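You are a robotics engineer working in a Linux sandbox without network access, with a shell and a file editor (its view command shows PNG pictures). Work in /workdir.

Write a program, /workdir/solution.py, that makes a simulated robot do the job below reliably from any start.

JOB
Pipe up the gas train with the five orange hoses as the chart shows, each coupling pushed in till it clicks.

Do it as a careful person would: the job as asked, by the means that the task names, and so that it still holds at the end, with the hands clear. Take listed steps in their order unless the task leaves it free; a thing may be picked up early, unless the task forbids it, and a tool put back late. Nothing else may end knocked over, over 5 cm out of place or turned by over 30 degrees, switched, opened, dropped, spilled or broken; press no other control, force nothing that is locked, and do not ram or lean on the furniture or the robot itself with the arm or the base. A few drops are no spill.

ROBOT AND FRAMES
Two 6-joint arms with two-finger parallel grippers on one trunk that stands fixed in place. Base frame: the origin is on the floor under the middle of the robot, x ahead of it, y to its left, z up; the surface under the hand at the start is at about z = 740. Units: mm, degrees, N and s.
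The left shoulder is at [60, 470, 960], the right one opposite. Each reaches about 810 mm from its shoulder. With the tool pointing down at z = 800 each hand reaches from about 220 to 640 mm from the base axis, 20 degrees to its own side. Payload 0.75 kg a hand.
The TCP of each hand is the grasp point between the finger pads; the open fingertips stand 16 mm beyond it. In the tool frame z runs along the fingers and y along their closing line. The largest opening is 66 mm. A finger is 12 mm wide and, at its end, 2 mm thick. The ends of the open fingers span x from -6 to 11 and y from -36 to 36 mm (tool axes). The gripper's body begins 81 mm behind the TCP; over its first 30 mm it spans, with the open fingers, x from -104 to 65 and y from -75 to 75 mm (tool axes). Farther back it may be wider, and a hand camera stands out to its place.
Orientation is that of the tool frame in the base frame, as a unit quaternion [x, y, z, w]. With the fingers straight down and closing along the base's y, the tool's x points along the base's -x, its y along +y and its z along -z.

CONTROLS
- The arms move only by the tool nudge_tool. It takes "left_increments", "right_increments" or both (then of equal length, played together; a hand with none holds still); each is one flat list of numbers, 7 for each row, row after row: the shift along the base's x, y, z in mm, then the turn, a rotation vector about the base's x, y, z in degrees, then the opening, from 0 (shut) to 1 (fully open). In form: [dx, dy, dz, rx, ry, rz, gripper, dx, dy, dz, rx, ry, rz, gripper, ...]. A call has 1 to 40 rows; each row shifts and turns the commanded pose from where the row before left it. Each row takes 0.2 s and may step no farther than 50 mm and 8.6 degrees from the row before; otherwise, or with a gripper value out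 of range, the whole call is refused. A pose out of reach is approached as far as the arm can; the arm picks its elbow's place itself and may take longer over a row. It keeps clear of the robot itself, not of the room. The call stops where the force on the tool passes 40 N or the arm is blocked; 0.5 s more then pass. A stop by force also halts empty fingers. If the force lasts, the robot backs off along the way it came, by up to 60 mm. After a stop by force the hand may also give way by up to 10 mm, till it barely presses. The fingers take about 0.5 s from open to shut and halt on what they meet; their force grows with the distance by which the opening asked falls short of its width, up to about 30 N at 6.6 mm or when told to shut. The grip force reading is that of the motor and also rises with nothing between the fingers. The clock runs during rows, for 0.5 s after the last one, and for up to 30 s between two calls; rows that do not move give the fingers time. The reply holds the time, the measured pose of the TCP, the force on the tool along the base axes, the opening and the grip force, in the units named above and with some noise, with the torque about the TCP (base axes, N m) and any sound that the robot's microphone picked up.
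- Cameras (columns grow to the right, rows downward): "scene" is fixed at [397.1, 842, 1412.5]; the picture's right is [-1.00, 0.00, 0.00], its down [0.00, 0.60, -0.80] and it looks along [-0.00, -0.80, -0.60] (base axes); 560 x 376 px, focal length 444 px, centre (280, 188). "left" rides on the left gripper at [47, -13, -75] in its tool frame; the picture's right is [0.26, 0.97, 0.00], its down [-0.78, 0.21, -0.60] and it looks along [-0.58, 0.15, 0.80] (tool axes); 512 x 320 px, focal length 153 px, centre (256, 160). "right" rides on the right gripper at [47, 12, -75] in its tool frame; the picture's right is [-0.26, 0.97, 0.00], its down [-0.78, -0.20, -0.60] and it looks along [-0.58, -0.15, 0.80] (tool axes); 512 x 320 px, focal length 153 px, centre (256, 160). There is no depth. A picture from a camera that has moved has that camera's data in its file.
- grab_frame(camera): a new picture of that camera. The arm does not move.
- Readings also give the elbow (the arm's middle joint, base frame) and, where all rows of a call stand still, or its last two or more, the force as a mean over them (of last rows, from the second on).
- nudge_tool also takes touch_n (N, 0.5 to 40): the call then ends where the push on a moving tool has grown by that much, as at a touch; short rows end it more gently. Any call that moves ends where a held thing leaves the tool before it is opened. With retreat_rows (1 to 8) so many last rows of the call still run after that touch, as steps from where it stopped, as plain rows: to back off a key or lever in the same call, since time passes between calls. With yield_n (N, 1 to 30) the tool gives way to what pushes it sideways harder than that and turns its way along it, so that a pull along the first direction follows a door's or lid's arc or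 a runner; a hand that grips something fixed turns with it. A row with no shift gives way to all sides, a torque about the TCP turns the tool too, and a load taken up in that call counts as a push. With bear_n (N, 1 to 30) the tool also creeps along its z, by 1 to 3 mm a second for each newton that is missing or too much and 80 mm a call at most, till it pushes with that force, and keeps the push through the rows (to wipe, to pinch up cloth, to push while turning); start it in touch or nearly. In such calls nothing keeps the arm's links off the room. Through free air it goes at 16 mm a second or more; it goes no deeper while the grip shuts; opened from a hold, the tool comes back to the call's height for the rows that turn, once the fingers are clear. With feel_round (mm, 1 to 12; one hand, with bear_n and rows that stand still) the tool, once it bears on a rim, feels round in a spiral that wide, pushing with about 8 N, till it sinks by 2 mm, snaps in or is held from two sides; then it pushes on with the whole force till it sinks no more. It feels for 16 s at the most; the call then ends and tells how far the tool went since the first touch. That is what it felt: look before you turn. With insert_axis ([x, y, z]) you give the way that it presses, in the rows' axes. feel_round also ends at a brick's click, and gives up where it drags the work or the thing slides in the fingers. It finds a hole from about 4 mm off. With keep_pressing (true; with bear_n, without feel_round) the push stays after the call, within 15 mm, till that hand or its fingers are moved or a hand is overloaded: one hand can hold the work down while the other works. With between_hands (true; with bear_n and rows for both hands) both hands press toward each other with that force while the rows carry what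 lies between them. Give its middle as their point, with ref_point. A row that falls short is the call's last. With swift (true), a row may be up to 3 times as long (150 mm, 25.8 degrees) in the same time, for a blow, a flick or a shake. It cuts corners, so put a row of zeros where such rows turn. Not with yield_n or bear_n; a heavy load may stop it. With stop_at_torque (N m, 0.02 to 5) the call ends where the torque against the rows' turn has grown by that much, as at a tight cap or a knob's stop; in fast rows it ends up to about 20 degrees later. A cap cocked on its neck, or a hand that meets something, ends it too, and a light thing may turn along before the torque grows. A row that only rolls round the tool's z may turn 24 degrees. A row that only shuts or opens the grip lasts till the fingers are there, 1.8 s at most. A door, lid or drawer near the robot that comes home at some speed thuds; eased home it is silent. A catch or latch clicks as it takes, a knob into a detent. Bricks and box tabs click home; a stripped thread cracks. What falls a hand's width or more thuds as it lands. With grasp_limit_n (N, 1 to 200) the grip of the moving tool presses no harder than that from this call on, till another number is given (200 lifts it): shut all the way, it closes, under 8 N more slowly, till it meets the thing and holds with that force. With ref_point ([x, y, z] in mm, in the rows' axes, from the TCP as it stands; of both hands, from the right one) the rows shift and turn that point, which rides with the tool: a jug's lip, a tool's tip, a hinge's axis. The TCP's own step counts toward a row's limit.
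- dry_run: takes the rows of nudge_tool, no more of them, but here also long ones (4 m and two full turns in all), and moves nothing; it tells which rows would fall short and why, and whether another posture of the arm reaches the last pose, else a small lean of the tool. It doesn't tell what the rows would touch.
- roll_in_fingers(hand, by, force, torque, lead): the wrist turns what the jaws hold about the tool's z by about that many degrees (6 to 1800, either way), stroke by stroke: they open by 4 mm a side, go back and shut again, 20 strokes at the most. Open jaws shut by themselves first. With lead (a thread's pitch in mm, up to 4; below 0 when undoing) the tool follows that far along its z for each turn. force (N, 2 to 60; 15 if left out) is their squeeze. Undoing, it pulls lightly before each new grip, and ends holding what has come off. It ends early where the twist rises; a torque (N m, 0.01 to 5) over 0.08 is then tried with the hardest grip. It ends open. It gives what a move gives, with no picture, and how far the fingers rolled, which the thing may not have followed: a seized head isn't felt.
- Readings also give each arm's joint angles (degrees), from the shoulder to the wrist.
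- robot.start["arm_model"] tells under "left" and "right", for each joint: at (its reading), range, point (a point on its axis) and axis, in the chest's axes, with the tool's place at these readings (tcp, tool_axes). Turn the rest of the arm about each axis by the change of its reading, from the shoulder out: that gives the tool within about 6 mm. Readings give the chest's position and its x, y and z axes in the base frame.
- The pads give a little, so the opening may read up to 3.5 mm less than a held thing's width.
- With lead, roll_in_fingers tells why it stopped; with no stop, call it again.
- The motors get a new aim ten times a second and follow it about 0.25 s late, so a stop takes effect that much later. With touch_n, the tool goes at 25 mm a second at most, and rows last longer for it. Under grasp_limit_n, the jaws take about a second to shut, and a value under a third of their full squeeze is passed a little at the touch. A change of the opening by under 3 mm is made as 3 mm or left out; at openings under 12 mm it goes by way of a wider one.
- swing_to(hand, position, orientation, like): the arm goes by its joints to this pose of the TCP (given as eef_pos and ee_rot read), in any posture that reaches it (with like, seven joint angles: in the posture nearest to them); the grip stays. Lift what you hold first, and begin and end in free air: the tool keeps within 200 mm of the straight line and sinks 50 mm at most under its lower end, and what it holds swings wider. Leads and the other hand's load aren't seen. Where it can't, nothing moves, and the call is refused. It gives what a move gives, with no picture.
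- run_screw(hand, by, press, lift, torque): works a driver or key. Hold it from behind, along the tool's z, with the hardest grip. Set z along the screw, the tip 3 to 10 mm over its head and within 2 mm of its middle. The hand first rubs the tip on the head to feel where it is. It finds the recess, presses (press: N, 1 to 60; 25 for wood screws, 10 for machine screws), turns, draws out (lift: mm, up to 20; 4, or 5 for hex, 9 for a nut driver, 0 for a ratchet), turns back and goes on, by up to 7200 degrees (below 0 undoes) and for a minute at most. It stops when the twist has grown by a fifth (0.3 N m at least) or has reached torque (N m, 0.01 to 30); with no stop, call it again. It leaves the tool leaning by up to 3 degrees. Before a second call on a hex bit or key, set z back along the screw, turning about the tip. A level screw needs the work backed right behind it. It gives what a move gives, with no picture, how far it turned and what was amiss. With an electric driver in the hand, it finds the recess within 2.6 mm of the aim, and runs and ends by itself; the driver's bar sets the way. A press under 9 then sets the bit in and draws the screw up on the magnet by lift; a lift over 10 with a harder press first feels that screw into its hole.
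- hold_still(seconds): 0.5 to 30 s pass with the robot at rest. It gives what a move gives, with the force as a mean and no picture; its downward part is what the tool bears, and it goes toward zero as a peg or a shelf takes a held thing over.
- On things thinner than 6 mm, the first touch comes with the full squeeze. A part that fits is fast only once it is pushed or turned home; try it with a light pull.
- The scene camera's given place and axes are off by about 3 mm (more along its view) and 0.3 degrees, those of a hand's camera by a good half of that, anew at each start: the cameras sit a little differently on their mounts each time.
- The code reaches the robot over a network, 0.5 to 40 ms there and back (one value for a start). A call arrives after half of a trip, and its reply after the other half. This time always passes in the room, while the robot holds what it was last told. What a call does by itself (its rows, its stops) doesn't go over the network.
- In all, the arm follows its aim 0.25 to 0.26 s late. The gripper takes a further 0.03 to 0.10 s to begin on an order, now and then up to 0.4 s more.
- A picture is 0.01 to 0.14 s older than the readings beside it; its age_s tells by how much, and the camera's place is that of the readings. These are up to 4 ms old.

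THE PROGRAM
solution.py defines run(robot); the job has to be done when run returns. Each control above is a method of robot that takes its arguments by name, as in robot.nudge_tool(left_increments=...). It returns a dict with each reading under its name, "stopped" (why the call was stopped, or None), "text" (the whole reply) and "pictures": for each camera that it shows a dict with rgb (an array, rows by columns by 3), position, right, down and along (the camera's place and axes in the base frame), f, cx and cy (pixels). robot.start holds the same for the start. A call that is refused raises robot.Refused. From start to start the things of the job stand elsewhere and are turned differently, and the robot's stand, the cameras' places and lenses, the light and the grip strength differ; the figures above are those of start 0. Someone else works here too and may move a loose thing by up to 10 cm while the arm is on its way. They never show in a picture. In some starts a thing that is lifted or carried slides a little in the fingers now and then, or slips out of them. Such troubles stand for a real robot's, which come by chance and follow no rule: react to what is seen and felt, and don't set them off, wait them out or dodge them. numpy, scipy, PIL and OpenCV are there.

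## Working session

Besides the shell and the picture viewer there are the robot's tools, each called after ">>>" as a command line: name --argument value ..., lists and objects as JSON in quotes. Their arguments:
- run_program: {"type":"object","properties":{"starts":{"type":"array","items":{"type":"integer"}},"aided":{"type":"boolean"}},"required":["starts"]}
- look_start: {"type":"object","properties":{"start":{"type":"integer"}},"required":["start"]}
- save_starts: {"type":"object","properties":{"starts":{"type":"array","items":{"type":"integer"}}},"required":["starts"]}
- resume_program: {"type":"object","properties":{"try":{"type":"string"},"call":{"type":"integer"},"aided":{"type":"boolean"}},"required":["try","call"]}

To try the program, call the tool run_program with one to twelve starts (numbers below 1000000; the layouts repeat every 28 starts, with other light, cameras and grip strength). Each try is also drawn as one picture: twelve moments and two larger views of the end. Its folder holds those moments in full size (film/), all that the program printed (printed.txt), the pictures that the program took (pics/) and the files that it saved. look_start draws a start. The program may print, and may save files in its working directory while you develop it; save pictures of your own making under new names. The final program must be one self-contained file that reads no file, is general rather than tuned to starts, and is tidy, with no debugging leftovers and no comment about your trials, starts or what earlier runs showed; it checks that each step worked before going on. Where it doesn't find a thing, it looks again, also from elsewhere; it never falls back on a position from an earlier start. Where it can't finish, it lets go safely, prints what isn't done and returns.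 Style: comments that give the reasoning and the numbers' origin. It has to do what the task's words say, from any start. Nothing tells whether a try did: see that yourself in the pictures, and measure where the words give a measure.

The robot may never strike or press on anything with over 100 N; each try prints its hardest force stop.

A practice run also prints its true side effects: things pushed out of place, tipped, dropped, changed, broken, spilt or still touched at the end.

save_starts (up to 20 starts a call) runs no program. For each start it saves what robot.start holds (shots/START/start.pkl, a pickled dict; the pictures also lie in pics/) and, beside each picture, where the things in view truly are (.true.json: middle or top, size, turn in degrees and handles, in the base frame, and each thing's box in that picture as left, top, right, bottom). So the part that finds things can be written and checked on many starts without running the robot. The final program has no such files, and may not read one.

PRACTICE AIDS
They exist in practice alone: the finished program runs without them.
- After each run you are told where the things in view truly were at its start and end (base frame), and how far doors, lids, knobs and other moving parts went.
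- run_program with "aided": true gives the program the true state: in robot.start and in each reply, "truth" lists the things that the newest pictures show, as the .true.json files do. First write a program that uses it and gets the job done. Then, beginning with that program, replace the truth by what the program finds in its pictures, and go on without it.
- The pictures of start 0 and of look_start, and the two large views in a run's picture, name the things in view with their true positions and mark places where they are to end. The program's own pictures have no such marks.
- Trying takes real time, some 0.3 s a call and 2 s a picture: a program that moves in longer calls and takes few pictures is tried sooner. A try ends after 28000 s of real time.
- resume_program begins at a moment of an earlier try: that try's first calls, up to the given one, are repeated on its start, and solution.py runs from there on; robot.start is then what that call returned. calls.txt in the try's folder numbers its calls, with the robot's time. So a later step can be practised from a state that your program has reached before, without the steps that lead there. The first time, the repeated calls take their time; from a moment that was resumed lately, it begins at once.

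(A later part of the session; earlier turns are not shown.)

```bash
cd /workdir && for s in 0 1 2 3; do echo "=== $s"; grep -E "MOVE|SEATED|Looking|Stopped|STOP|traced|true end|Trace|Error|spot|again" runs/015_start$s/out.txt | cut -c1-210; done
```

```text
=== 0
[28] MOVE TRAP OUT right cost 2.6 [ 338.9 -165.7  747.5] [-0.2 -1.  -0.1] 138 [ 52.8  45.7  82.2 -10.2  74.3 -20.1]
[58]    spot [0. 0.] landed [-0.4  0.2 -2.2] pressed [-0.   0.9 -3. ] [3.7 3.  7.1]
[59]       again [-0.3  1.1 -7. ] [2.5 2.5 7.9]
[70] SEATED TRAP OUT True [0.7 1.2 0.8]
[78] traced q 0.94 score 0.70 4 [453.7 254.  764.4] [-0.3  0.3 -0.9] dist 197 az 120
[78]       true end [453.0, 263.0, 765.0] seen-true [ 0.7 -9.  -0.6] tilt true 24 seen 24
[78] MOVE WASHER IN left cost 0.7 [453.7 254.  764.4] [-0.3  0.3 -0.9] None [-25.4  27.3 124.1  47.3 -10.8 -32.1]
[97]    spot [0. 0.] landed [ 0.1 -0.  -1.3] pressed [ 0.3 -0.  -1.5] [ 1.4 -0.7  8.8]
[105]    spot [-1.5  0. ] landed [-0.6  0.7 -0.7] pressed [-0.5  1.1 -0.8] [ 1.6 -0.7  7.4]
[113]    spot [1.8 0. ] landed [ 1.8  0.4 -2.7] pressed [ 1.1  0.1 -4.9] [ 0.6 -0.2  6.8]
[114]       again [ 0.8  0.  -7.4] [ 2.9 -1.2  7. ]
[125] SEATED WASHER IN True [0.7 1.2 0.6]
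[134] MOVE DRYER IN right cost 2.7 [289.9 -26.  750.2] [ 0.  -1.  -0.2] 138 [ 64.2  49.   71.1  -3.4  65.8 -26.3]
[162]    spot [0. 0.] landed [ 0.6 -0.6 -0.9] pressed [ 0.7 -0.5 -1.2] [2.6 3.  7.7]
[167]    spot [-1.  0.] landed [-0.7 -0.3 -1. ] pressed [-0.6 -0.3 -1.3] [2.6 2.5 7.1]
[175]    spot [2.2 0. ] landed [ 2.1 -0.7 -1.2] pressed [ 2.3 -0.7 -1.9] [2.3 2.1 8. ]
[182]    spot [-2.2  0. ] landed [-1.4  0.2 -0.6] pressed [-1.1  0.4 -1.1] [2.1 1.7 7.9]
[190]    spot [-3.  0.] landed [-2.   0.2 -0.8] pressed [-1.7  0.4 -1.2] [1.5 1.  8.7]
[198]    spot [1.2 0.8] landed [ 2.2  0.2 -1.5] pressed [ 2.5  0.2 -2. ] [2.9 3.7 7.5]
[205]    spot [0.5 0.8] landed [ 0.7 -0.1 -1. ] pressed [ 0.7 -0.2 -1.3] [1.9 2.  8.5]
[212]    spot [-3.5  0. ] landed [-3.   0.2 -0.8] pressed [-3.1  0.3 -1.2] [3.1 3.4 6.7]
[220]    spot [3.8 0. ] landed [ 4.6 -0.2 -1.9] pressed [ 3.8  0.  -5.7] [1.9 2.  7.1]
[221]       again [ 3.6 -0.  -8.2] [4.1 5.1 8.4]
[232] SEATED DRYER IN True [ 0.7 -1.2  0.8]
[240] traced q 0.80 score 0.60 4 [464.4 187.7 765.1] [-0.2  0.3 -0.9] dist 193 az 117
[240]       true end [466.0, 195.0, 763.0] seen-true [-1.6 -7.3  2.1] tilt true 20 seen 19
[240] MOVE WASHER OUT left cost 0.3 [464.4 187.7 765.1] [-0.2  0.3 -0.9] None [-46.8  35.5 113.2 -79.4 -30.7  61.2]
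[264]    spot [0. 0.] landed [-0.1 -0.6 -0.8] pressed [-0.1 -0.4 -0.8] [ 2.8 -1.1  7.3]
[272]    spot [1.5 0. ] landed [ 2.1 -2.1 -0.9] pressed [ 2.2 -2.  -0.9] [ 1.6 -0.4  9. ]
[277]    spot [1.5 0. ] landed [ 1.6  0.6 -1.8] pressed [ 0.5  0.7 -4.6] [ 3.1 -1.   6.5]
[278]       again [ 0.   1.1 -5.3] [ 4.2 -1.7  9.6]
[294] SEATED WASHER OUT False [0.7 5.6 0.7]
[303] MOVE TRAP IN left cost 3.5 [441.2 359.  749.7] [-0.1  1.   0. ] -138 [-30.4  41.8  93.9  28.5  67.4  38. ]
[327]    spot [0. 0.] landed [ 2.1 -0.3 -0.9] pressed [ 1.6  0.1 -2.5] [ 2.7 -0.9  6.5]
[328]       again [ 0.   0.4 -7.7] [ 2.3 -0.5  7.4]
[336] STOP left stopped in row 3 (left hand): the force on the tool passed its limit at 61 N (the readings are from after the stop); the commanded pose is now the measured one time: 424.9
[341] SEATED TRAP IN True [ 0.7 -0.8  0.7]
[349] traced q 0.85 score 0.66 4 [455.7 -45.5 764.9] [-0.2 -0.3 -0.9] dist 200 az -119
[349]       true end [461.0, -38.0, 763.0] seen-true [-5.3 -7.5  1.9] tilt true 20 seen 19
[349] MOVE NITROGEN OUT left cost 0.9 [455.7 -45.5 764.9] [-0.2 -0.3 -0.9] None [-55.   52.5  86.  -24.9 -21.6  -2.9]
[352] Looking again: the coupling is not where it was
[362] traced q 0.81 score 0.62 4 [455.2 -46.6 766.3] [-0.4 -0.3 -0.9] dist 201 az -119
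[362]       true end [461.0, -38.0, 763.0] seen-true [-5.8 -8.6  3.3] tilt true 20 seen 29
[362] MOVE NITROGEN OUT left cost 1.1 [455.2 -46.6 766.3] [-0.4 -0.3 -0.9] None [-49.8  52.3  85.5  23.3 -19.6 -50.9]
[365] Looking again: the coupling is not where it was
[375] traced q 0.86 score 0.60 4 [455.6 -46.6 764.4] [-0.2 -0.3 -0.9] dist 201 az -119
[375]       true end [461.0, -38.0, 763.0] seen-true [-5.4 -8.6  1.4] tilt true 20 seen 18
[375] MOVE NITROGEN OUT left cost 1.0 [455.6 -46.6 764.4] [-0.2 -0.3 -0.9] None [ -58.8   53.5   81.6  117.1   23.9 -154.2]
[377] STOP left stopped in row 22 (left hand): the force on the tool passed its limit at 51 N (the readings are from after the stop); the commanded pose is now the measured one time: 490.1
[377] Looking again: the arm was stopped on its way
[387] traced q 0.82 score 0.57 4 [455.7 -46.3 764.3] [-0.2 -0.3 -0.9] dist 200 az -119
[387]       true end [461.0, -38.0, 763.0] seen-true [-5.3 -8.3  1.3] tilt true 20 seen 19
[387] MOVE NITROGEN OUT left cost 1.1 [455.7 -46.3 764.3] [-0.2 -0.3 -0.9] None [-56.9  53.1  84.7 -40.4 -23.3   8.5]
[416]    spot [0. 0.] landed [ 0.5  0.2 -1.7] pressed [ 0.4  0.4 -1.8] [ 3.9 -0.5  6.2]
[424]    spot [-1.2  0. ] landed [-2.  -1.6 -0.7] pressed [-2.4 -1.4 -0.8] [ 2.9 -0.6  7.3]
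[432]    spot [-1.2  0. ] landed [-1.3 -2.1 -0.2] pressed [-1.5 -2.2 -0.7] [1.7 0.4 7.2]
[440]    spot [-1.2  0. ] landed [-1.   0.1 -2.1] pressed [-1.8  0.  -4.4] [ 1.9 -0.5  6.1]
[441]       again [-1.8  0.  -5.5] [ 2.2 -0.4  7.8]
[457] SEATED NITROGEN OUT False [0.5 5.6 0.2]
[466] MOVE BUBBLER IN right cost 3.1 [ 415.3 -290.1  750.7] [-0.1 -1.   0.1] 138 [ 40.9  46.6  86.2 -26.9  76.8 -32.9]
[523] Looking again: the stem could not be lined up
[538] MOVE BUBBLER IN right cost 8.6 [459.5 -67.9 746.6] [-0.2 -1.   0. ] 138 [ 50.   62.7  45.2 -12.9  75.5 -21.7]
[542] Looking again: the coupling is not where it was
[554] MOVE BUBBLER IN right cost 10.7 [458.5 -67.1 747.5] [-0.2 -1.   0. ] 138 [ 50.3  63.2  44.1 -13.2  76.6 -22.4]
[558] Looking again: the coupling is not where it was
[569] MOVE BUBBLER IN right cost 12.7 [458.8 -67.2 747.4] [-0.2 -1.   0. ] 138 [ 50.3  63.2  44.1 -13.3  76.6 -23.1]
[573] Looking again: the coupling is not where it was
=== 1
[28] MOVE TRAP IN left cost 2.6 [347.1 296.8 753.5] [ 0.2  1.  -0. ] -138 [-46.3  32.3 111.7  28.   57.6  34.3]
[56]    spot [0. 0.] landed [ 1.  -0.2 -1.6] pressed [ 1.5 -0.4 -2.1] [ 1.4 -0.6  7.7]
[57]       again [ 0.2 -0.2 -7.8] [ 0.8 -0.1  7.8]
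[69] SEATED TRAP IN True [ 0.6 -0.2  0.7]
[76] traced q 0.73 score 0.53 4 [420.3 -10.8 762.6] [-0.2 -0.3 -0.9] dist 202 az -129
[76]       true end [427.0, -15.0, 763.0] seen-true [-6.7  4.2 -0.4] tilt true 20 seen 21
[76] MOVE NITROGEN OUT left cost 0.7 [420.3 -10.8 762.6] [-0.2 -0.3 -0.9] None [-60.1  46.8  93.9 -63.4 -25.   19.3]
[103]    spot [0. 0.] landed [ 1.4 -0.  -0.5] pressed [-0.2 -0.1 -4.4] [ 0.1 -0.5  7.3]
[104]       again [-0.7  0.1 -6.7] [ 4.8 -0.9  7.1]
[115] SEATED NITROGEN OUT True [ 0.6 -0.4  0.5]
[124] MOVE DRYER OUT left cost 2.7 [431.1 182.4 749.1] [ 0.2  1.  -0.1] -138 [-42.2  43.2  83.5  10.1  58.9  53.4]
[158]    spot [0. 0.] landed [ 0.5 -0.2 -0.5] pressed [ 0.9 -0.3 -0.8] [ 3.4 -3.2  8.1]
[166]    spot [-1.2  0. ] landed [-0.4  1.7 -0. ] pressed [-0.   1.6 -0.4] [-0.3  0.7  8.9]
[170]    spot [-1.2  0. ] landed [-1.4 -2.2 -0.2] pressed [-1.1 -2.4 -0.5] [ 1.1 -0.4  8.5]
[178]    spot [-1.2  0. ] landed [-0.5  1.4 -0. ] pressed [-0.3  1.1 -0.4] [ 3.4 -3.3  8.1]
[186]    spot [-1.5  0. ] landed [-0.3  0.5 -0.2] pressed [-0.1  0.2 -0.6] [-0.8  1.4  8.9]
[194]    spot [-2.  0.] landed [-1.1  0.2 -0.2] pressed [-1.2  0.1 -0.3] [ 2.4 -2.7  7.2]
[202]    spot [2.2 0. ] landed [ 2.3 -0.9 -0.7] pressed [ 2.3 -0.8 -1.4] [ 1.8 -0.8  6.9]
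[210]    spot [-2.8  0. ] landed [-2.2 -0.8 -0.2] pressed [-2.3 -0.9 -0.4] [ 2.5 -2.1  8. ]
[218]    spot [2.  0.5] landed [ 2.1 -0.3 -1.6] pressed [ 2.2 -0.4 -1.8] [ 1.8 -1.5  8.3]
[234]    spot [0. 0.] landed [ 1.1  0.1 -0.3] pressed [ 1.3 -0.  -0.8] [-2.6  2.  10.7]
[242]    spot [-0.8  0. ] landed [ 0.2  0.1 -0. ] pressed [ 0.3 -0.  -0.4] [0.1 0.  9.5]
[250]    spot [-1.5  0. ] landed [-0.4 -0.1 -0.4] pressed [-0.2 -0.1 -0.7] [-1.2  1.  10. ]
[258]    spot [-2.  0.] landed [-0.7 -1.  -0.1] pressed [-0.5 -1.2 -0.4] [-1.1  1.1  9.6]
[263]    spot [-2.2  0. ] landed [-0.8 -1.6 -0.2] pressed [-0.4 -1.8 -0.6] [-0.3  0.5  9.5]
[271]    spot [-2.2  0. ] landed [-2.2  0.4 -0. ] pressed [-1.8  0.4 -0.5] [ 3.9 -3.2  7.6]
[275]    spot [2.8 0. ] landed [ 2.8  0.8 -1.9] pressed [ 2.9  0.2 -2.8] [ 2.2 -1.7  7.7]
[276]       again [ 2.9  0.  -3.1] [ 4.5 -3.6  9.5]
[283]    spot [ 2.5 -0.5] landed [ 3.6 -2.3 -0.2] pressed [ 3.8 -2.5 -0.6] [-1.   1.9  9.7]
[291]    spot [ 2.5 -0.5] landed [ 3.5  0.8 -1.3] pressed [ 2.6 -0.  -2.9] [ 5.2 -5.9  5.6]
[292]       again [ 2.7 -0.  -3. ] [ 5.5 -5.6  8.4]
[308]    spot [0. 0.] landed [ 0.3 -0.2 -2.1] pressed [-0.5  0.  -5.1] [ 1.1 -0.4  6.3]
[309]       again [-0.5  0.  -6. ] [ 1.1 -0.1  9.1]
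[317] STOP left stopped in row 3 (left hand): the held thing left the tool; the commanded pose is now the measured one time: 415.4
[322] SEATED DRYER OUT False [0.5 5.4 0.6]
[330] traced q 0.89 score 0.75 4 [ 438.  -172.7  762. ] [-0.1 -0.2 -1. ] dist 195 az -125
[330]       true end [443.0, -178.0, 763.0] seen-true [-5.   5.3 -1. ] tilt true 16 seen 15
[330] MOVE FLASK IN right cost 0.5 [ 438.  -172.7  762. ] [-0.1 -0.2 -1. ] None [  49.4   35.1  120.1 -123.4   33.4  138.6]
[362]    spot [0. 0.] landed [ 0.2  0.8 -0.5] pressed [ 0.6  0.6 -0.8] [2.1 1.7 7.7]
[370]    spot [-1.2  0. ] landed [-1.3 -0.  -0.3] pressed [-1.6 -0.5 -0.3] [3.5 2.4 7. ]
[378]    spot [1.8 0. ] landed [ 2.4  0.4 -2.2] pressed [ 1.4 -0.1 -4.6] [2.1 1.3 6.5]
[379]       again [ 1.6  0.1 -6.8] [3.6 1.8 7.9]
[392] SEATED FLASK IN True [ 0.6 -0.2  0.7]
[401] MOVE TRAP OUT right cost 3.8 [ 421.3 -168.3  759.9] [ 0. -1. -0.] 138 [ 48.7  54.6  63.  -19.1  85.2 -36.6]
[404] Looking again: the coupling is not where it was
[415] Looking again: no loose coupling is seen within reach
[424] MOVE BUBBLER IN right cost 5.9 [ 426.8 -167.6  747. ] [ 0. -1. -0.] 138 [ 45.2  48.5  74.5 -12.8  68.6 -41.7]
[426] Looking again: the coupling is not where it was
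[437] Looking again: no loose coupling is seen within reach
=== 2
[28] MOVE WASHER IN left cost 2.6 [273.9 387.6 747.1] [-0.1  1.   0. ] -138 [-41.   24.5 132.9  28.2  48.6  21.2]
[51]    spot [0. 0.] landed [ 0.3 -0.5 -1. ] pressed [ 0.6 -0.2 -1.5] [ 4.6 -1.6  6.9]
[59]    spot [-1.2  0. ] landed [-0.6  0.9 -1.4] pressed [-0.7  0.9 -1.5] [ 2.2 -0.8  8.4]
[65]    spot [2. 0.] landed [ 2.  -0.5 -3.5] pressed [ 1.9 -0.2 -5.5] [ 2.1 -0.6  6.6]
[66]       again [ 1.9 -0.1 -8. ] [ 2.3 -0.8  8.7]
[76] SEATED WASHER IN True [ 0.6 -0.7  0.7]
[83] traced q 0.68 score 0.42 4 [439.4 104.2 764.5] [-0.2 -0.3 -1. ] dist 196 az -126
[83]       true end [435.0, 99.0, 763.0] seen-true [4.4 5.2 1.5] tilt true 20 seen 18
[83] MOVE TRAP OUT left cost 0.6 [439.4 104.2 764.5] [-0.2 -0.3 -1. ] None [ -58.4   43.8   93.6   68.    45.9 -134. ]
[108]    spot [0. 0.] landed [-0.6 -0.1 -2.2] pressed [-0.5 -0.1 -4.3] [ 2.  -0.4  7.9]
[109]       again [-0.5  0.  -7.3] [ 3.1 -1.4  8.9]
[119] SEATED TRAP OUT True [ 0.6 -0.7  0.8]
[128] MOVE DRYER IN right cost 2.8 [ 398.6 -172.6  750.8] [-0.1 -1.  -0.1] 138 [ 45.8  44.2  82.   -9.7  65.5 -33.3]
[151]    spot [0. 0.] landed [ 0.2  0.4 -0.6] pressed [ 0.2  0.4 -0.6] [2.1 2.3 7.1]
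[159]    spot [-1.5  0. ] landed [-0.6 -2.2  0.3] pressed [-0.6 -2.4  0.3] [-0.3 -0.3  7.9]
[167]    spot [-1.5  0. ] landed [-0.8  0.3 -0.2] pressed [-0.4  0.5 -0.3] [-3.1 -2.4  9.7]
[175]    spot [1.8 0. ] landed [ 1.5  0.2 -1.6] pressed [ 0.7  0.3 -3.7] [2.5 1.8 6.9]
[176]       again [ 0.2  0.2 -6.9] [3.6 3.1 7.9]
[185] SEATED DRYER IN True [ 0.5 -1.8  0.5]
[193] traced q 0.51 score 0.49 4 [507.7 226.6 762.4] [-0.   0.3 -0.9] dist 204 az 104
[193]       true end [505.0, 222.0, 763.0] seen-true [ 2.7  4.6 -0.6] tilt true 21 seen 20
[199] traced q 0.48 score 0.45 7 [ 430.2 -188.9 1153.8] [-0.4 -0.7  0.6] dist 253 az -120
[199]       true end [555.0, 25.0, 877.0] seen-true [-124.8 -213.9  276.8] tilt true 0 seen 53
[199] Looking again: the hose's loose end was not found
[207] traced q 0.44 score 0.43 4 [509.8 227.6 760.9] [-0.   0.3 -0.9] dist 204 az 104
[207]       true end [505.0, 222.0, 763.0] seen-true [ 4.8  5.6 -2.1] tilt true 21 seen 20
[213] traced q 0.40 score 0.36 7 [507.  226.1 763.2] [-0.1  0.3 -0.9] dist 204 az 104
[213]       true end [505.0, 222.0, 763.0] seen-true [2.  4.1 0.2] tilt true 21 seen 20
[213] Looking again: the hose's loose end was not found
[221] traced q 0.50 score 0.16 4 [588.4 259.1 836. ] [0.7 0.6 0.2] dist 232 az 82
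[221]       true end [555.0, 255.0, 877.0] seen-true [ 33.4   4.1 -41. ] tilt true 1 seen 77
[227] traced q 0.52 score 0.54 7 [505.9 226.5 763.9] [-0.1  0.3 -0.9] dist 204 az 105
[227]       true end [505.0, 222.0, 763.0] seen-true [0.9 4.5 0.9] tilt true 21 seen 19
[227] Looking again: the hose's loose end was not found
[235] traced q 0.41 score 0.09 4 [597.3 273.6 816.7] [0.8 0.5 0.1] dist 248 az 81
[235]       true end [555.0, 255.0, 877.0] seen-true [ 42.3  18.6 -60.3] tilt true 1 seen 84
[241] traced q 0.41 score 0.12 7 [616.5 140.7 741.8] [-0.1  0.3 -1. ] dist 127 az 62
[241]       true end [505.0, 222.0, 763.0] seen-true [111.5 -81.3 -21.2] tilt true 21 seen 17
[241] Looking again: the hose's loose end was not found
=== 3
[28] MOVE WASHER OUT left cost 2.7 [336.2 148.7 747.7] [ 0.1  1.  -0.1] -138 [-56.6  44.9  83.5  14.8  70.9  30.7]
[56]    spot [0. 0.] landed [ 0.9  0.3 -1.7] pressed [ 1.3  0.3 -3.2] [ 2.1 -1.5  7.6]
[57]       again [ 0.6  0.4 -7.6] [ 2.7 -1.5  7.5]
[67] SEATED WASHER OUT True [0.6 1.2 0.7]
[75] traced q 0.56 score 0.56 4 [ 405.3 -112.9  766.7] [-0.3 -0.2 -0.9] dist 197 az -120
[75]       true end [409.0, -111.0, 767.0] seen-true [-3.7 -1.9 -0.3] tilt true 23 seen 21
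[81] traced q 0.52 score 0.50 7 [ 405.6 -112.8  766.4] [-0.3 -0.2 -0.9] dist 197 az -119
[81]       true end [409.0, -111.0, 767.0] seen-true [-3.4 -1.8 -0.6] tilt true 23 seen 20
[81] Looking again: the hose's loose end was not found
[89] traced q 0.47 score 0.45 4 [ 405.6 -112.6  766.6] [-0.3 -0.2 -0.9] dist 197 az -120
[89]       true end [409.0, -111.0, 767.0] seen-true [-3.4 -1.6 -0.4] tilt true 23 seen 21
[95] traced q 0.46 score 0.44 7 [ 405.6 -112.7  766.6] [-0.3 -0.2 -0.9] dist 197 az -120
[95]       true end [409.0, -111.0, 767.0] seen-true [-3.4 -1.7 -0.4] tilt true 23 seen 22
[95] Looking again: the hose's loose end was not found
[103] traced q 0.48 score 0.47 4 [ 405.2 -112.7  766.8] [-0.3 -0.2 -0.9] dist 197 az -120
[103]       true end [409.0, -111.0, 767.0] seen-true [-3.8 -1.7 -0.2] tilt true 23 seen 22
[109] traced q 0.48 score 0.45 7 [ 405.2 -112.7  766.7] [-0.3 -0.2 -0.9] dist 197 az -120
[109]       true end [409.0, -111.0, 767.0] seen-true [-3.8 -1.7 -0.3] tilt true 23 seen 22
[109] Looking again: the hose's loose end was not found
[117] traced q 0.53 score 0.56 4 [ 405.2 -112.6  766. ] [-0.3 -0.2 -0.9] dist 197 az -120
[117]       true end [409.0, -111.0, 767.0] seen-true [-3.8 -1.6 -1. ] tilt true 23 seen 22
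[123] traced q 0.51 score 0.48 7 [ 405.3 -112.5  766. ] [-0.3 -0.2 -0.9] dist 197 az -120
[123]       true end [409.0, -111.0, 767.0] seen-true [-3.7 -1.5 -1. ] tilt true 23 seen 21
[123] Looking again: the hose's loose end was not found
```

View /workdir/runs/015_start0/film.png

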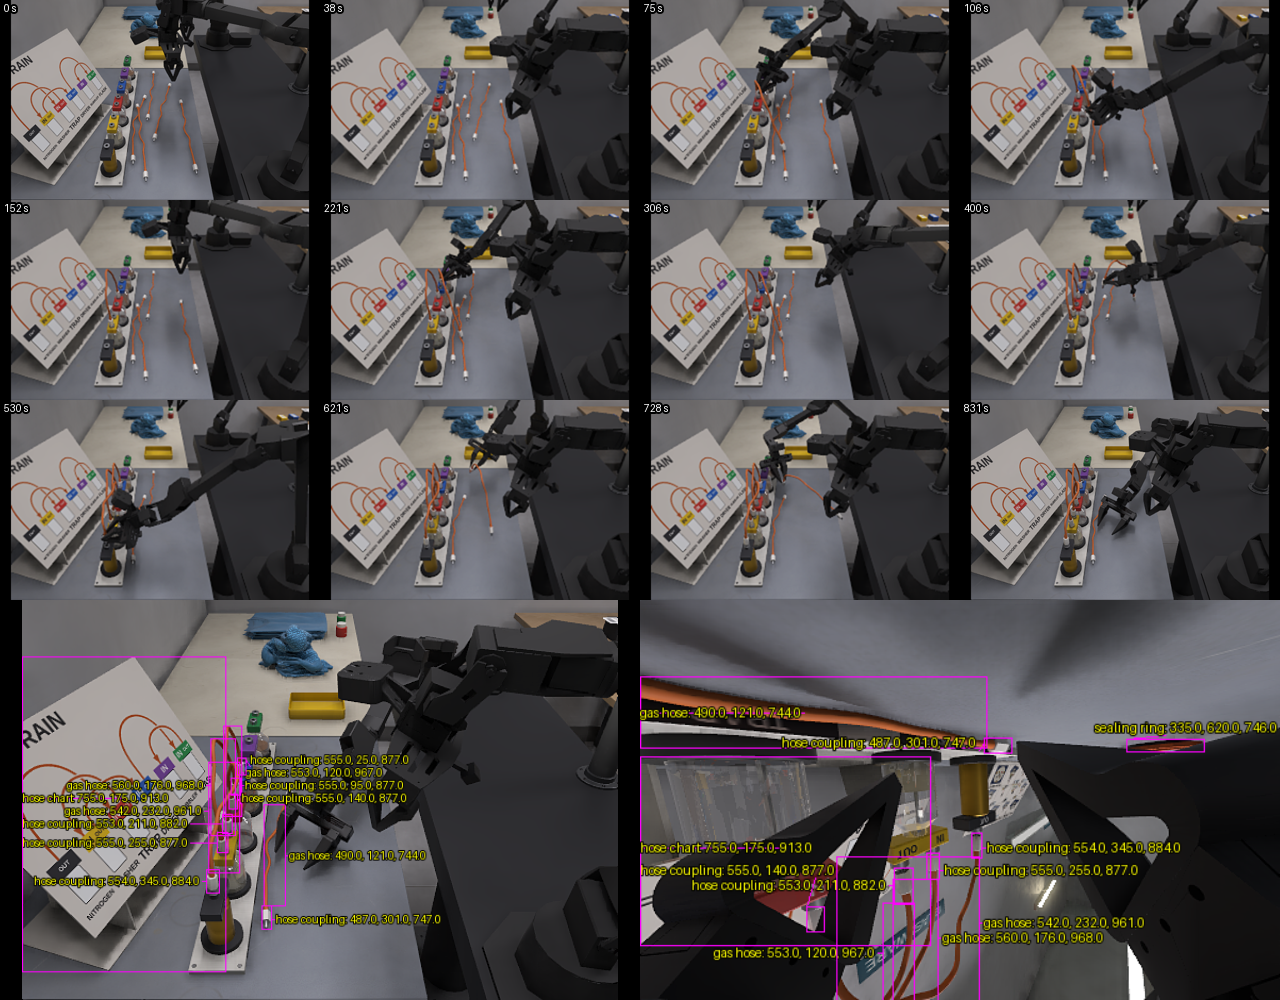

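```bash
cd /workdir && awk -F'[][]' '($2>=241 && $2<=296) || ($2>=326 && $2<=377)' runs/015_start0/out.txt | cut -c1-200
```

```text
[242]    refind 0.70 [1.05, 1.03, 0.61, 0.59] [ 0.3 -0.6 -0.9] [-0.2  0.2 -1. ] [-0.2  0.3 -0.9]
[242]       true pick [466.0, 195.0, 763.0] seen-true [-1.4 -7.9  1.3] tilt true 20 seen 18
[244]    refind 0.57 [0.91, 0.76, 0.67, 0.71] [ 0.7 -0.1 -0.2] [-0.2  0.2 -1. ] [-0.2  0.2 -1. ]
[244]       true pick [466.0, 195.0, 763.0] seen-true [-0.7 -8.   1. ] tilt true 20 seen 17
[246]    refind 0.53 [0.82, 0.82, 0.77, 0.76] [ 0.1 -0.2  0.1] [-0.2  0.2 -1. ] [-0.2  0.2 -1. ]
[246]       true pick [466.0, 195.0, 763.0] seen-true [-0.6 -8.2  1.2] tilt true 20 seen 18
[247]    closed 13.0
[249]       true held [427.0, 194.0, 804.0] seen-true [ 0.5 -7.4  0.5] tilt true 19 seen 18
[249]    held 1 [-0.3, 0.76, 0.38, 0.32, 0.65, 0.71, 0.26, 0.28] [7.9 0.1 7. ] slant 60.5 side 0.0
[249]    seat az -0 [-40.3  26.5 103.7 -84.6 -34.4  60.8] from [-51.2  26.8 120.2 -84.3 -32.9  62.1]
[251]       true held [488.0, 208.0, 924.0] seen-true [ 0.6 -8.3  1.8] tilt true 2 seen 1
[251]    held 1 [-0.24, 0.86, 0.49, 0.32, 0.65, 0.73, 0.35, 0.33] [7.7 0.1 7.6] slant 61.0 side -0.1
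[253]       true held [553.0, 211.0, 899.0] seen-true [ 1.4 -9.8  1.9] tilt true 1 seen 0
[253]    held 1 [-0.25, 0.82, 0.41, 0.31, 0.61, 0.71, 0.39, 0.28] [7.7 0.1 7.8] slant 61.2 side 0.0
[253]    sight True [ 0.8 74.   0.5] miss [0.2 0.7 8.7] tilt [-0.3  0.1] fk-seen [ 0.3 -0.2 -0.1]
[259]       true held [554.0, 211.0, 895.0] seen-true [ 1.5 -9.9  1.4] tilt true 1 seen 0
[259]    held 0 [0.8, 0.79, 0.5, 0.4, 0.62, 0.73, 0.37, 0.29] [7.7 0.1 7.8] slant 61.2 side -0.1
[259]    sight True [ 0.8 78.   0.3] miss [1.5 0.3 4.2] tilt [ 0.1 -0.4] fk-seen [ 0.4  0.1 -0.2]
[264]    spot [0. 0.] landed [-0.1 -0.6 -0.8] pressed [-0.1 -0.4 -0.8] [ 2.8 -1.1  7.3]
[272]    spot [1.5 0. ] landed [ 2.1 -2.1 -0.9] pressed [ 2.2 -2.  -0.9] [ 1.6 -0.4  9. ]
[277]    spot [1.5 0. ] landed [ 1.6  0.6 -1.8] pressed [ 0.5  0.7 -4.6] [ 3.1 -1.   6.5]
[278]       again [ 0.   1.1 -5.3] [ 4.2 -1.7  9.6]
[279]    push 6 [-0.2  0.7 -6.6] [ 5.2 -1.7 10.5] 
[280]    push 7 [-0.4  0.8 -7.1] [ 4.  -0.4 12.9] 
[281]    push 9 [-0.3  0.9 -7.2] [ 4.1 -0.9 16.5] 
[282]    push 11 [-0.4  1.2 -7.4] [ 4.6 -0.2 18.4] 
[283]    push 13 [-0.5  1.5 -7.6] [ 4.8 -0.2 21.2] 
[284]    push 15 [-0.8  1.7 -8. ] [ 6.7 -1.2 23.6] 
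[285]    push 17 [ -2.    1.4 -10.6] [ 6.5 -1.6 24.4] 
[286]    push 19 [ -3.4   1.3 -12.3] [ 7.7 -0.6 27.6] 
[287]    push 21 [ -3.5   1.1 -13. ] [ 7.  -1.2 30.7] 
[288]    push 23 [ -5.    0.8 -15.6] [ 8.6 -1.9 32. ] 
[289]    push 25 [ -5.9   1.2 -17.5] [ 8.2 -0.6 37.5] 
[294] SEATED WASHER OUT False [0.7 5.6 0.7]
[327]    spot [0. 0.] landed [ 2.1 -0.3 -0.9] pressed [ 1.6  0.1 -2.5] [ 2.7 -0.9  6.5]
[328]       again [ 0.   0.4 -7.7] [ 2.3 -0.5  7.4]
[329]    push 6 [-0.1  0.6 -8.6] [ 0.7  0.2 11.1] 
[330]    push 7 [-0.2  0.7 -9.1] [ 0.7  0.8 13. ] 
[331]    push 9 [-0.3  0.8 -9.4] [-0.5  1.6 16.1] 
[332]    push 11 [ -0.4   1.2 -10.1] [ 0.7  0.9 18.4] 
[333]    push 13 [ -0.5   1.3 -10.5] [ 1.   0.5 21.2] 
[334]    push 15 [ -0.5   1.  -11. ] [ 3.   0.7 23.1] 
[335]    push 17 [ -0.8   1.6 -11.8] [ 5.3 -1.2 24. ] 
[336] STOP left stopped in row 3 (left hand): the force on the tool passed its limit at 61 N (the readings are from after the stop); the commanded pose is now the measured one time: 424.9
left_joint angles: [36.8, 28.6, 0.0, 104.4, 47.2, -9.2, -43.1]
[336]    push 19 [-11.8   4.7 -28.1] [-0.8  3.2 25.2] heard: snap
[341] SEATED TRAP IN True [ 0.7 -0.8  0.7]
[349] traced q 0.85 score 0.66 4 [455.7 -45.5 764.9] [-0.2 -0.3 -0.9] dist 200 az -119
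[349]       true end [461.0, -38.0, 763.0] seen-true [-5.3 -7.5  1.9] tilt true 20 seen 19
[349] MOVE NITROGEN OUT left cost 0.9 [455.7 -45.5 764.9] [-0.2 -0.3 -0.9] None [-55.   52.5  86.  -24.9 -21.6  -2.9]
[352]    refind 0.10 [0.0, 0.0, 0.0, 0.0] [0. 0. 0.] [-0.2 -0.3 -0.9] [-0.2 -0.3 -0.9]
[352] Looking again: the coupling is not where it was
[362] traced q 0.81 score 0.62 4 [455.2 -46.6 766.3] [-0.4 -0.3 -0.9] dist 201 az -119
[362]       true end [461.0, -38.0, 763.0] seen-true [-5.8 -8.6  3.3] tilt true 20 seen 29
[362] MOVE NITROGEN OUT left cost 1.1 [455.2 -46.6 766.3] [-0.4 -0.3 -0.9] None [-49.8  52.3  85.5  23.3 -19.6 -50.9]
[365]    refind 0.02 [0.0, 0.0, 0.0, 0.0] [ 1.   1.4 -0.1] [-0.3 -0.3 -0.9] [-0.4 -0.3 -0.9]
[365] Looking again: the coupling is not where it was
[375] traced q 0.86 score 0.60 4 [455.6 -46.6 764.4] [-0.2 -0.3 -0.9] dist 201 az -119
[375]       true end [461.0, -38.0, 763.0] seen-true [-5.4 -8.6  1.4] tilt true 20 seen 18
[375] MOVE NITROGEN OUT left cost 1.0 [455.6 -46.6 764.4] [-0.2 -0.3 -0.9] None [ -58.8   53.5   81.6  117.1   23.9 -154.2]
[377] STOP left stopped in row 22 (left hand): the force on the tool passed its limit at 51 N (the readings are from after the stop); the commanded pose is now the measured one time: 490.1
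[377] Looking again: the arm was stopped on its way
```

```bash
cd /workdir && awk -F'[][]' '($2>=440 && $2<=576)' runs/015_start0/out.txt | cut -c1-220
```

```text
left_eef_pos: [533.9, 144.8, 871.9]
left_joint angles: [56.1, 43.6, 0.0, 92.1, -57.7, 25.9, 103.1]
[440]    spot [-1.2  0. ] landed [-1.   0.1 -2.1] pressed [-1.8  0.  -4.4] [ 1.9 -0.5  6.1]
[441]       again [-1.8  0.  -5.5] [ 2.2 -0.4  7.8]
[442]    push 6 [-2.  -0.1 -5.7] [ 1.5 -0.1 10.3] 
[443]    push 7 [-2.4  0.  -6.4] [ 3.6  0.2 10.5] 
[444]    push 9 [-2.4 -0.1 -6.8] [ 4.7 -0.1 12.7] 
[445]    push 11 [-2.4  0.1 -7. ] [ 2.1  0.1 18.1] 
[446]    push 13 [-2.7  0.6 -7.1] [ 5.5 -0.3 19. ] 
[447]    push 15 [-2.7  0.6 -7.4] [ 5.6  0.  21.8] 
[448]    push 17 [-3.4  0.9 -8.3] [ 7.9 -0.6 21.5] 
[449]    push 19 [-4.1  1.  -9.6] [ 9.3 -0.9 23.9] 
[450]    push 21 [ -4.2   1.  -10.1] [ 9.6 -1.3 27.4] 
[451]    push 23 [ -4.6   0.9 -10.8] [10.2 -1.1 30.1] 
[452]    push 25 [ -5.2   1.3 -12. ] [10.6 -2.  32.6] 
[457] SEATED NITROGEN OUT False [0.5 5.6 0.2]
[466] found [([415.0, -290.0, 751.0], 0.91, 0.0), ([443.0, 70.0, 749.0], 0.87, 0.0), ([487.0, 291.0, 750.0], 0.83, 0.0), ([459.0, -67.0, 748.0], 0.83, 0.0), ([531.0, 238.0, 897.0], 0.62, 4.5), ([530.0, 200.0, 896.0], 0.5
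[466] MOVE BUBBLER IN right cost 3.1 [ 415.3 -290.1  750.7] [-0.1 -1.   0.1] 138 [ 40.9  46.6  86.2 -26.9  76.8 -32.9]
[468]    refind 0.77 [1.18, 0.98, 1.12, 0.93] [ 0.5 -0.8 -0.3] [-0.  -1.   0.1] [-0.1 -1.   0.1]
[468]       true pick [426.0, -283.0, 747.0] seen-true [-10.2  -7.9   3.3] tilt true 90 seen 85
[470]    refind 0.77 [1.25, 1.05, 1.17, 0.97] [-0.1 -0.2 -1.4] [ 0. -1. -0.] [-0.  -1.   0.1]
[470]       true pick [426.0, -283.0, 747.0] seen-true [-10.3  -8.2   2. ] tilt true 90 seen 89
[473]    refind 0.77 [1.29, 1.1, 1.23, 1.06] [ 0.1  0.2 -0.6] [ 0. -1. -0.] [ 0. -1. -0.]
[473]       true pick [426.0, -283.0, 747.0] seen-true [-10.2  -8.    1.4] tilt true 90 seen 88
[474]    closed 14.5
[476]       true held [425.0, -283.0, 815.0] seen-true [-11.4  -8.1   3.4] tilt true 90 seen 87
[476]    held 1 [-0.28, 0.74, 0.33, 0.38, 0.6, 0.66, 0.27, 0.34] [ 2.7  0.3 14.6] slant 57.7 side 0.7
[476]    seat az 40 [ 33.7  26.  102.6 -39.6  -7.9  35.4] from [ 38.9  32.9  92.9 -22.9  75.  -41.4]
[479]       true held [415.0, -61.0, 887.0] seen-true [ -5.5 -12.5   1. ] tilt true 26 seen 25
[479]    held 1 [-0.3, 0.7, 0.35, 0.38, 0.64, 0.6, 0.31, 0.4] [ 2.9  0.5 13.9] slant 57.5 side 0.7
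[481]       true held [415.0, -60.0, 887.0] seen-true [ -5.7 -13.4   1.2] tilt true 27 seen 25
[481]    held 0 [0.76, 0.7, 0.39, 0.41, 0.63, 0.59, 0.3, 0.34] [ 2.8  0.5 13.8] slant 57.6 side 0.8
[481]    sight False [  0.3 102.    3.5] miss [-53.7 128.4  -2.5] tilt [ -7.8 -22.7] fk-seen [-0.6 -0.   0. ]
[487]       true held [383.0, -32.0, 899.0] seen-true [-7.8 -9.8  2.3] tilt true 28 seen 26
[487]    held 1 [-0.32, 0.71, 0.4, 0.37, 0.48, 0.62, 0.35, 0.31] [ 3.2  0.4 13.8] slant 58.0 side 0.2
[487]    sight True [  0.5 136.    9.1] miss [-39.3 175.8  10.9] tilt [ -3.  -25.3] fk-seen [-1.2  0.4  0.2]
[495]       true held [318.0, 8.0, 841.0] seen-true [-16.1  -2.8   4.1] tilt true 37 seen 31
[495]    held 0 [0.82, 0.74, 0.36, 0.37, 0.62, 0.63, 0.15, 0.28] [ 3.2  0.5 13.8] slant 58.1 side 0.2
[495]    sight False [ 0. 38.  1.] miss [ 17.6 269.1 -44.4] tilt [-25.1 -14.9] fk-seen [0.1 0.3 0. ]
[506]       true held [470.0, -42.0, 846.0] seen-true [ -6.8 -11.4   4. ] tilt true 19 seen 14
[506]    held 0 [0.86, 0.81, 0.32, 0.36, 0.67, 0.72, 0.19, 0.39] [ 3.3  0.5 13.8] slant 58.2 side -0.3
[506]    sight True [ 0.7 62.   1.5] miss [ 65.9  81.7 -42.2] tilt [-13.6  -1.5] fk-seen [-0.2  0.1  0. ]
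[512]       true held [469.0, -40.0, 851.0] seen-true [ -7.1 -11.    4. ] tilt true 18 seen 12
[512]    held 0 [0.82, 0.77, 0.31, 0.33, 0.69, 0.57, 0.15, 0.33] [ 3.3  0.4 13.8] slant 58.2 side -0.3
[512]    sight True [ 0.9 38.   1. ] miss [ 85.5  64.9 -37.5] tilt [-11.8  -1.3] fk-seen [ 0.3 -0.1  0.1]
[518]       true held [464.0, -44.0, 837.0] seen-true [ -6.7 -11.6   3.9] tilt true 19 seen 14
[518]    held 1 [0.76, 0.8, 0.31, 0.32, 0.71, 0.63, 0.19, 0.31] [ 3.4  0.4 13.4] slant 60.5 side -0.2
[518]    sight True [ 0.8 30.   0.6] miss [ 95.5  48.9 -51.3] tilt [-14.2   1.5] fk-seen [0.8 0.3 0. ]
[523] Looking again: the stem could not be lined up
[538] found [([459.0, -68.0, 747.0], 0.79, 0.0), ([444.0, -41.0, 784.0], 0.66, 5.4), ([453.0, -58.0, 762.0], 0.6, 10.6), ([522.0, 200.0, 906.0], 0.52, 5.1), ([459.0, 278.0, 808.0], 0.49, 7.0), ([541.0, 325.0, 899.0], 0.4
[538] MOVE BUBBLER IN right cost 8.6 [459.5 -67.9 746.6] [-0.2 -1.   0. ] 138 [ 50.   62.7  45.2 -12.9  75.5 -21.7]
[542]    refind 0.00 [0.0, 0.0, -0.0, -0.0] [0. 0. 0.] [-0.2 -1.   0. ] [-0.2 -1.   0. ]
[542] Looking again: the coupling is not where it was
[554] found [([458.0, -67.0, 748.0], 0.82, 2.0), ([449.0, -51.0, 773.0], 0.65, 10.3), ([569.0, 247.0, 860.0], 0.57, 4.8), ([563.0, 2.0, 858.0], 0.55, 4.9), ([533.0, 199.0, 902.0], 0.49, 5.3), ([529.0, 321.0, 907.0], 0.38
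[554] MOVE BUBBLER IN right cost 10.7 [458.5 -67.1 747.5] [-0.2 -1.   0. ] 138 [ 50.3  63.2  44.1 -13.2  76.6 -22.4]
[558]    refind 0.00 [0.0, 0.0, -0.0, -0.0] [0. 0. 0.] [-0.2 -1.   0. ] [-0.2 -1.   0. ]
[558] Looking again: the coupling is not where it was
[569] found [([459.0, -67.0, 747.0], 0.88, 4.0), ([571.0, 203.0, 862.0], 0.53, 5.0), ([525.0, 134.0, 904.0], 0.46, 5.5), ([565.0, 126.0, 863.0], 0.46, 5.5), ([528.0, 197.0, 902.0], 0.45, 5.5)]
[569] MOVE BUBBLER IN right cost 12.7 [458.8 -67.2 747.4] [-0.2 -1.   0. ] 138 [ 50.3  63.2  44.1 -13.3  76.6 -23.1]
[573]    refind 0.00 [0.0, 0.0, -0.0, -0.0] [0. 0. 0.] [-0.2 -1.   0. ] [-0.2 -1.   0. ]
[573] Looking again: the coupling is not where it was
[576] Not done: NITROGEN OUT
[576] Not done: WASHER OUT
[576] Not done: DRYER OUT
[576] Not done: BUBBLER IN
[576] Not done: FLASK IN
[576] Not done: FLASK OUT
```

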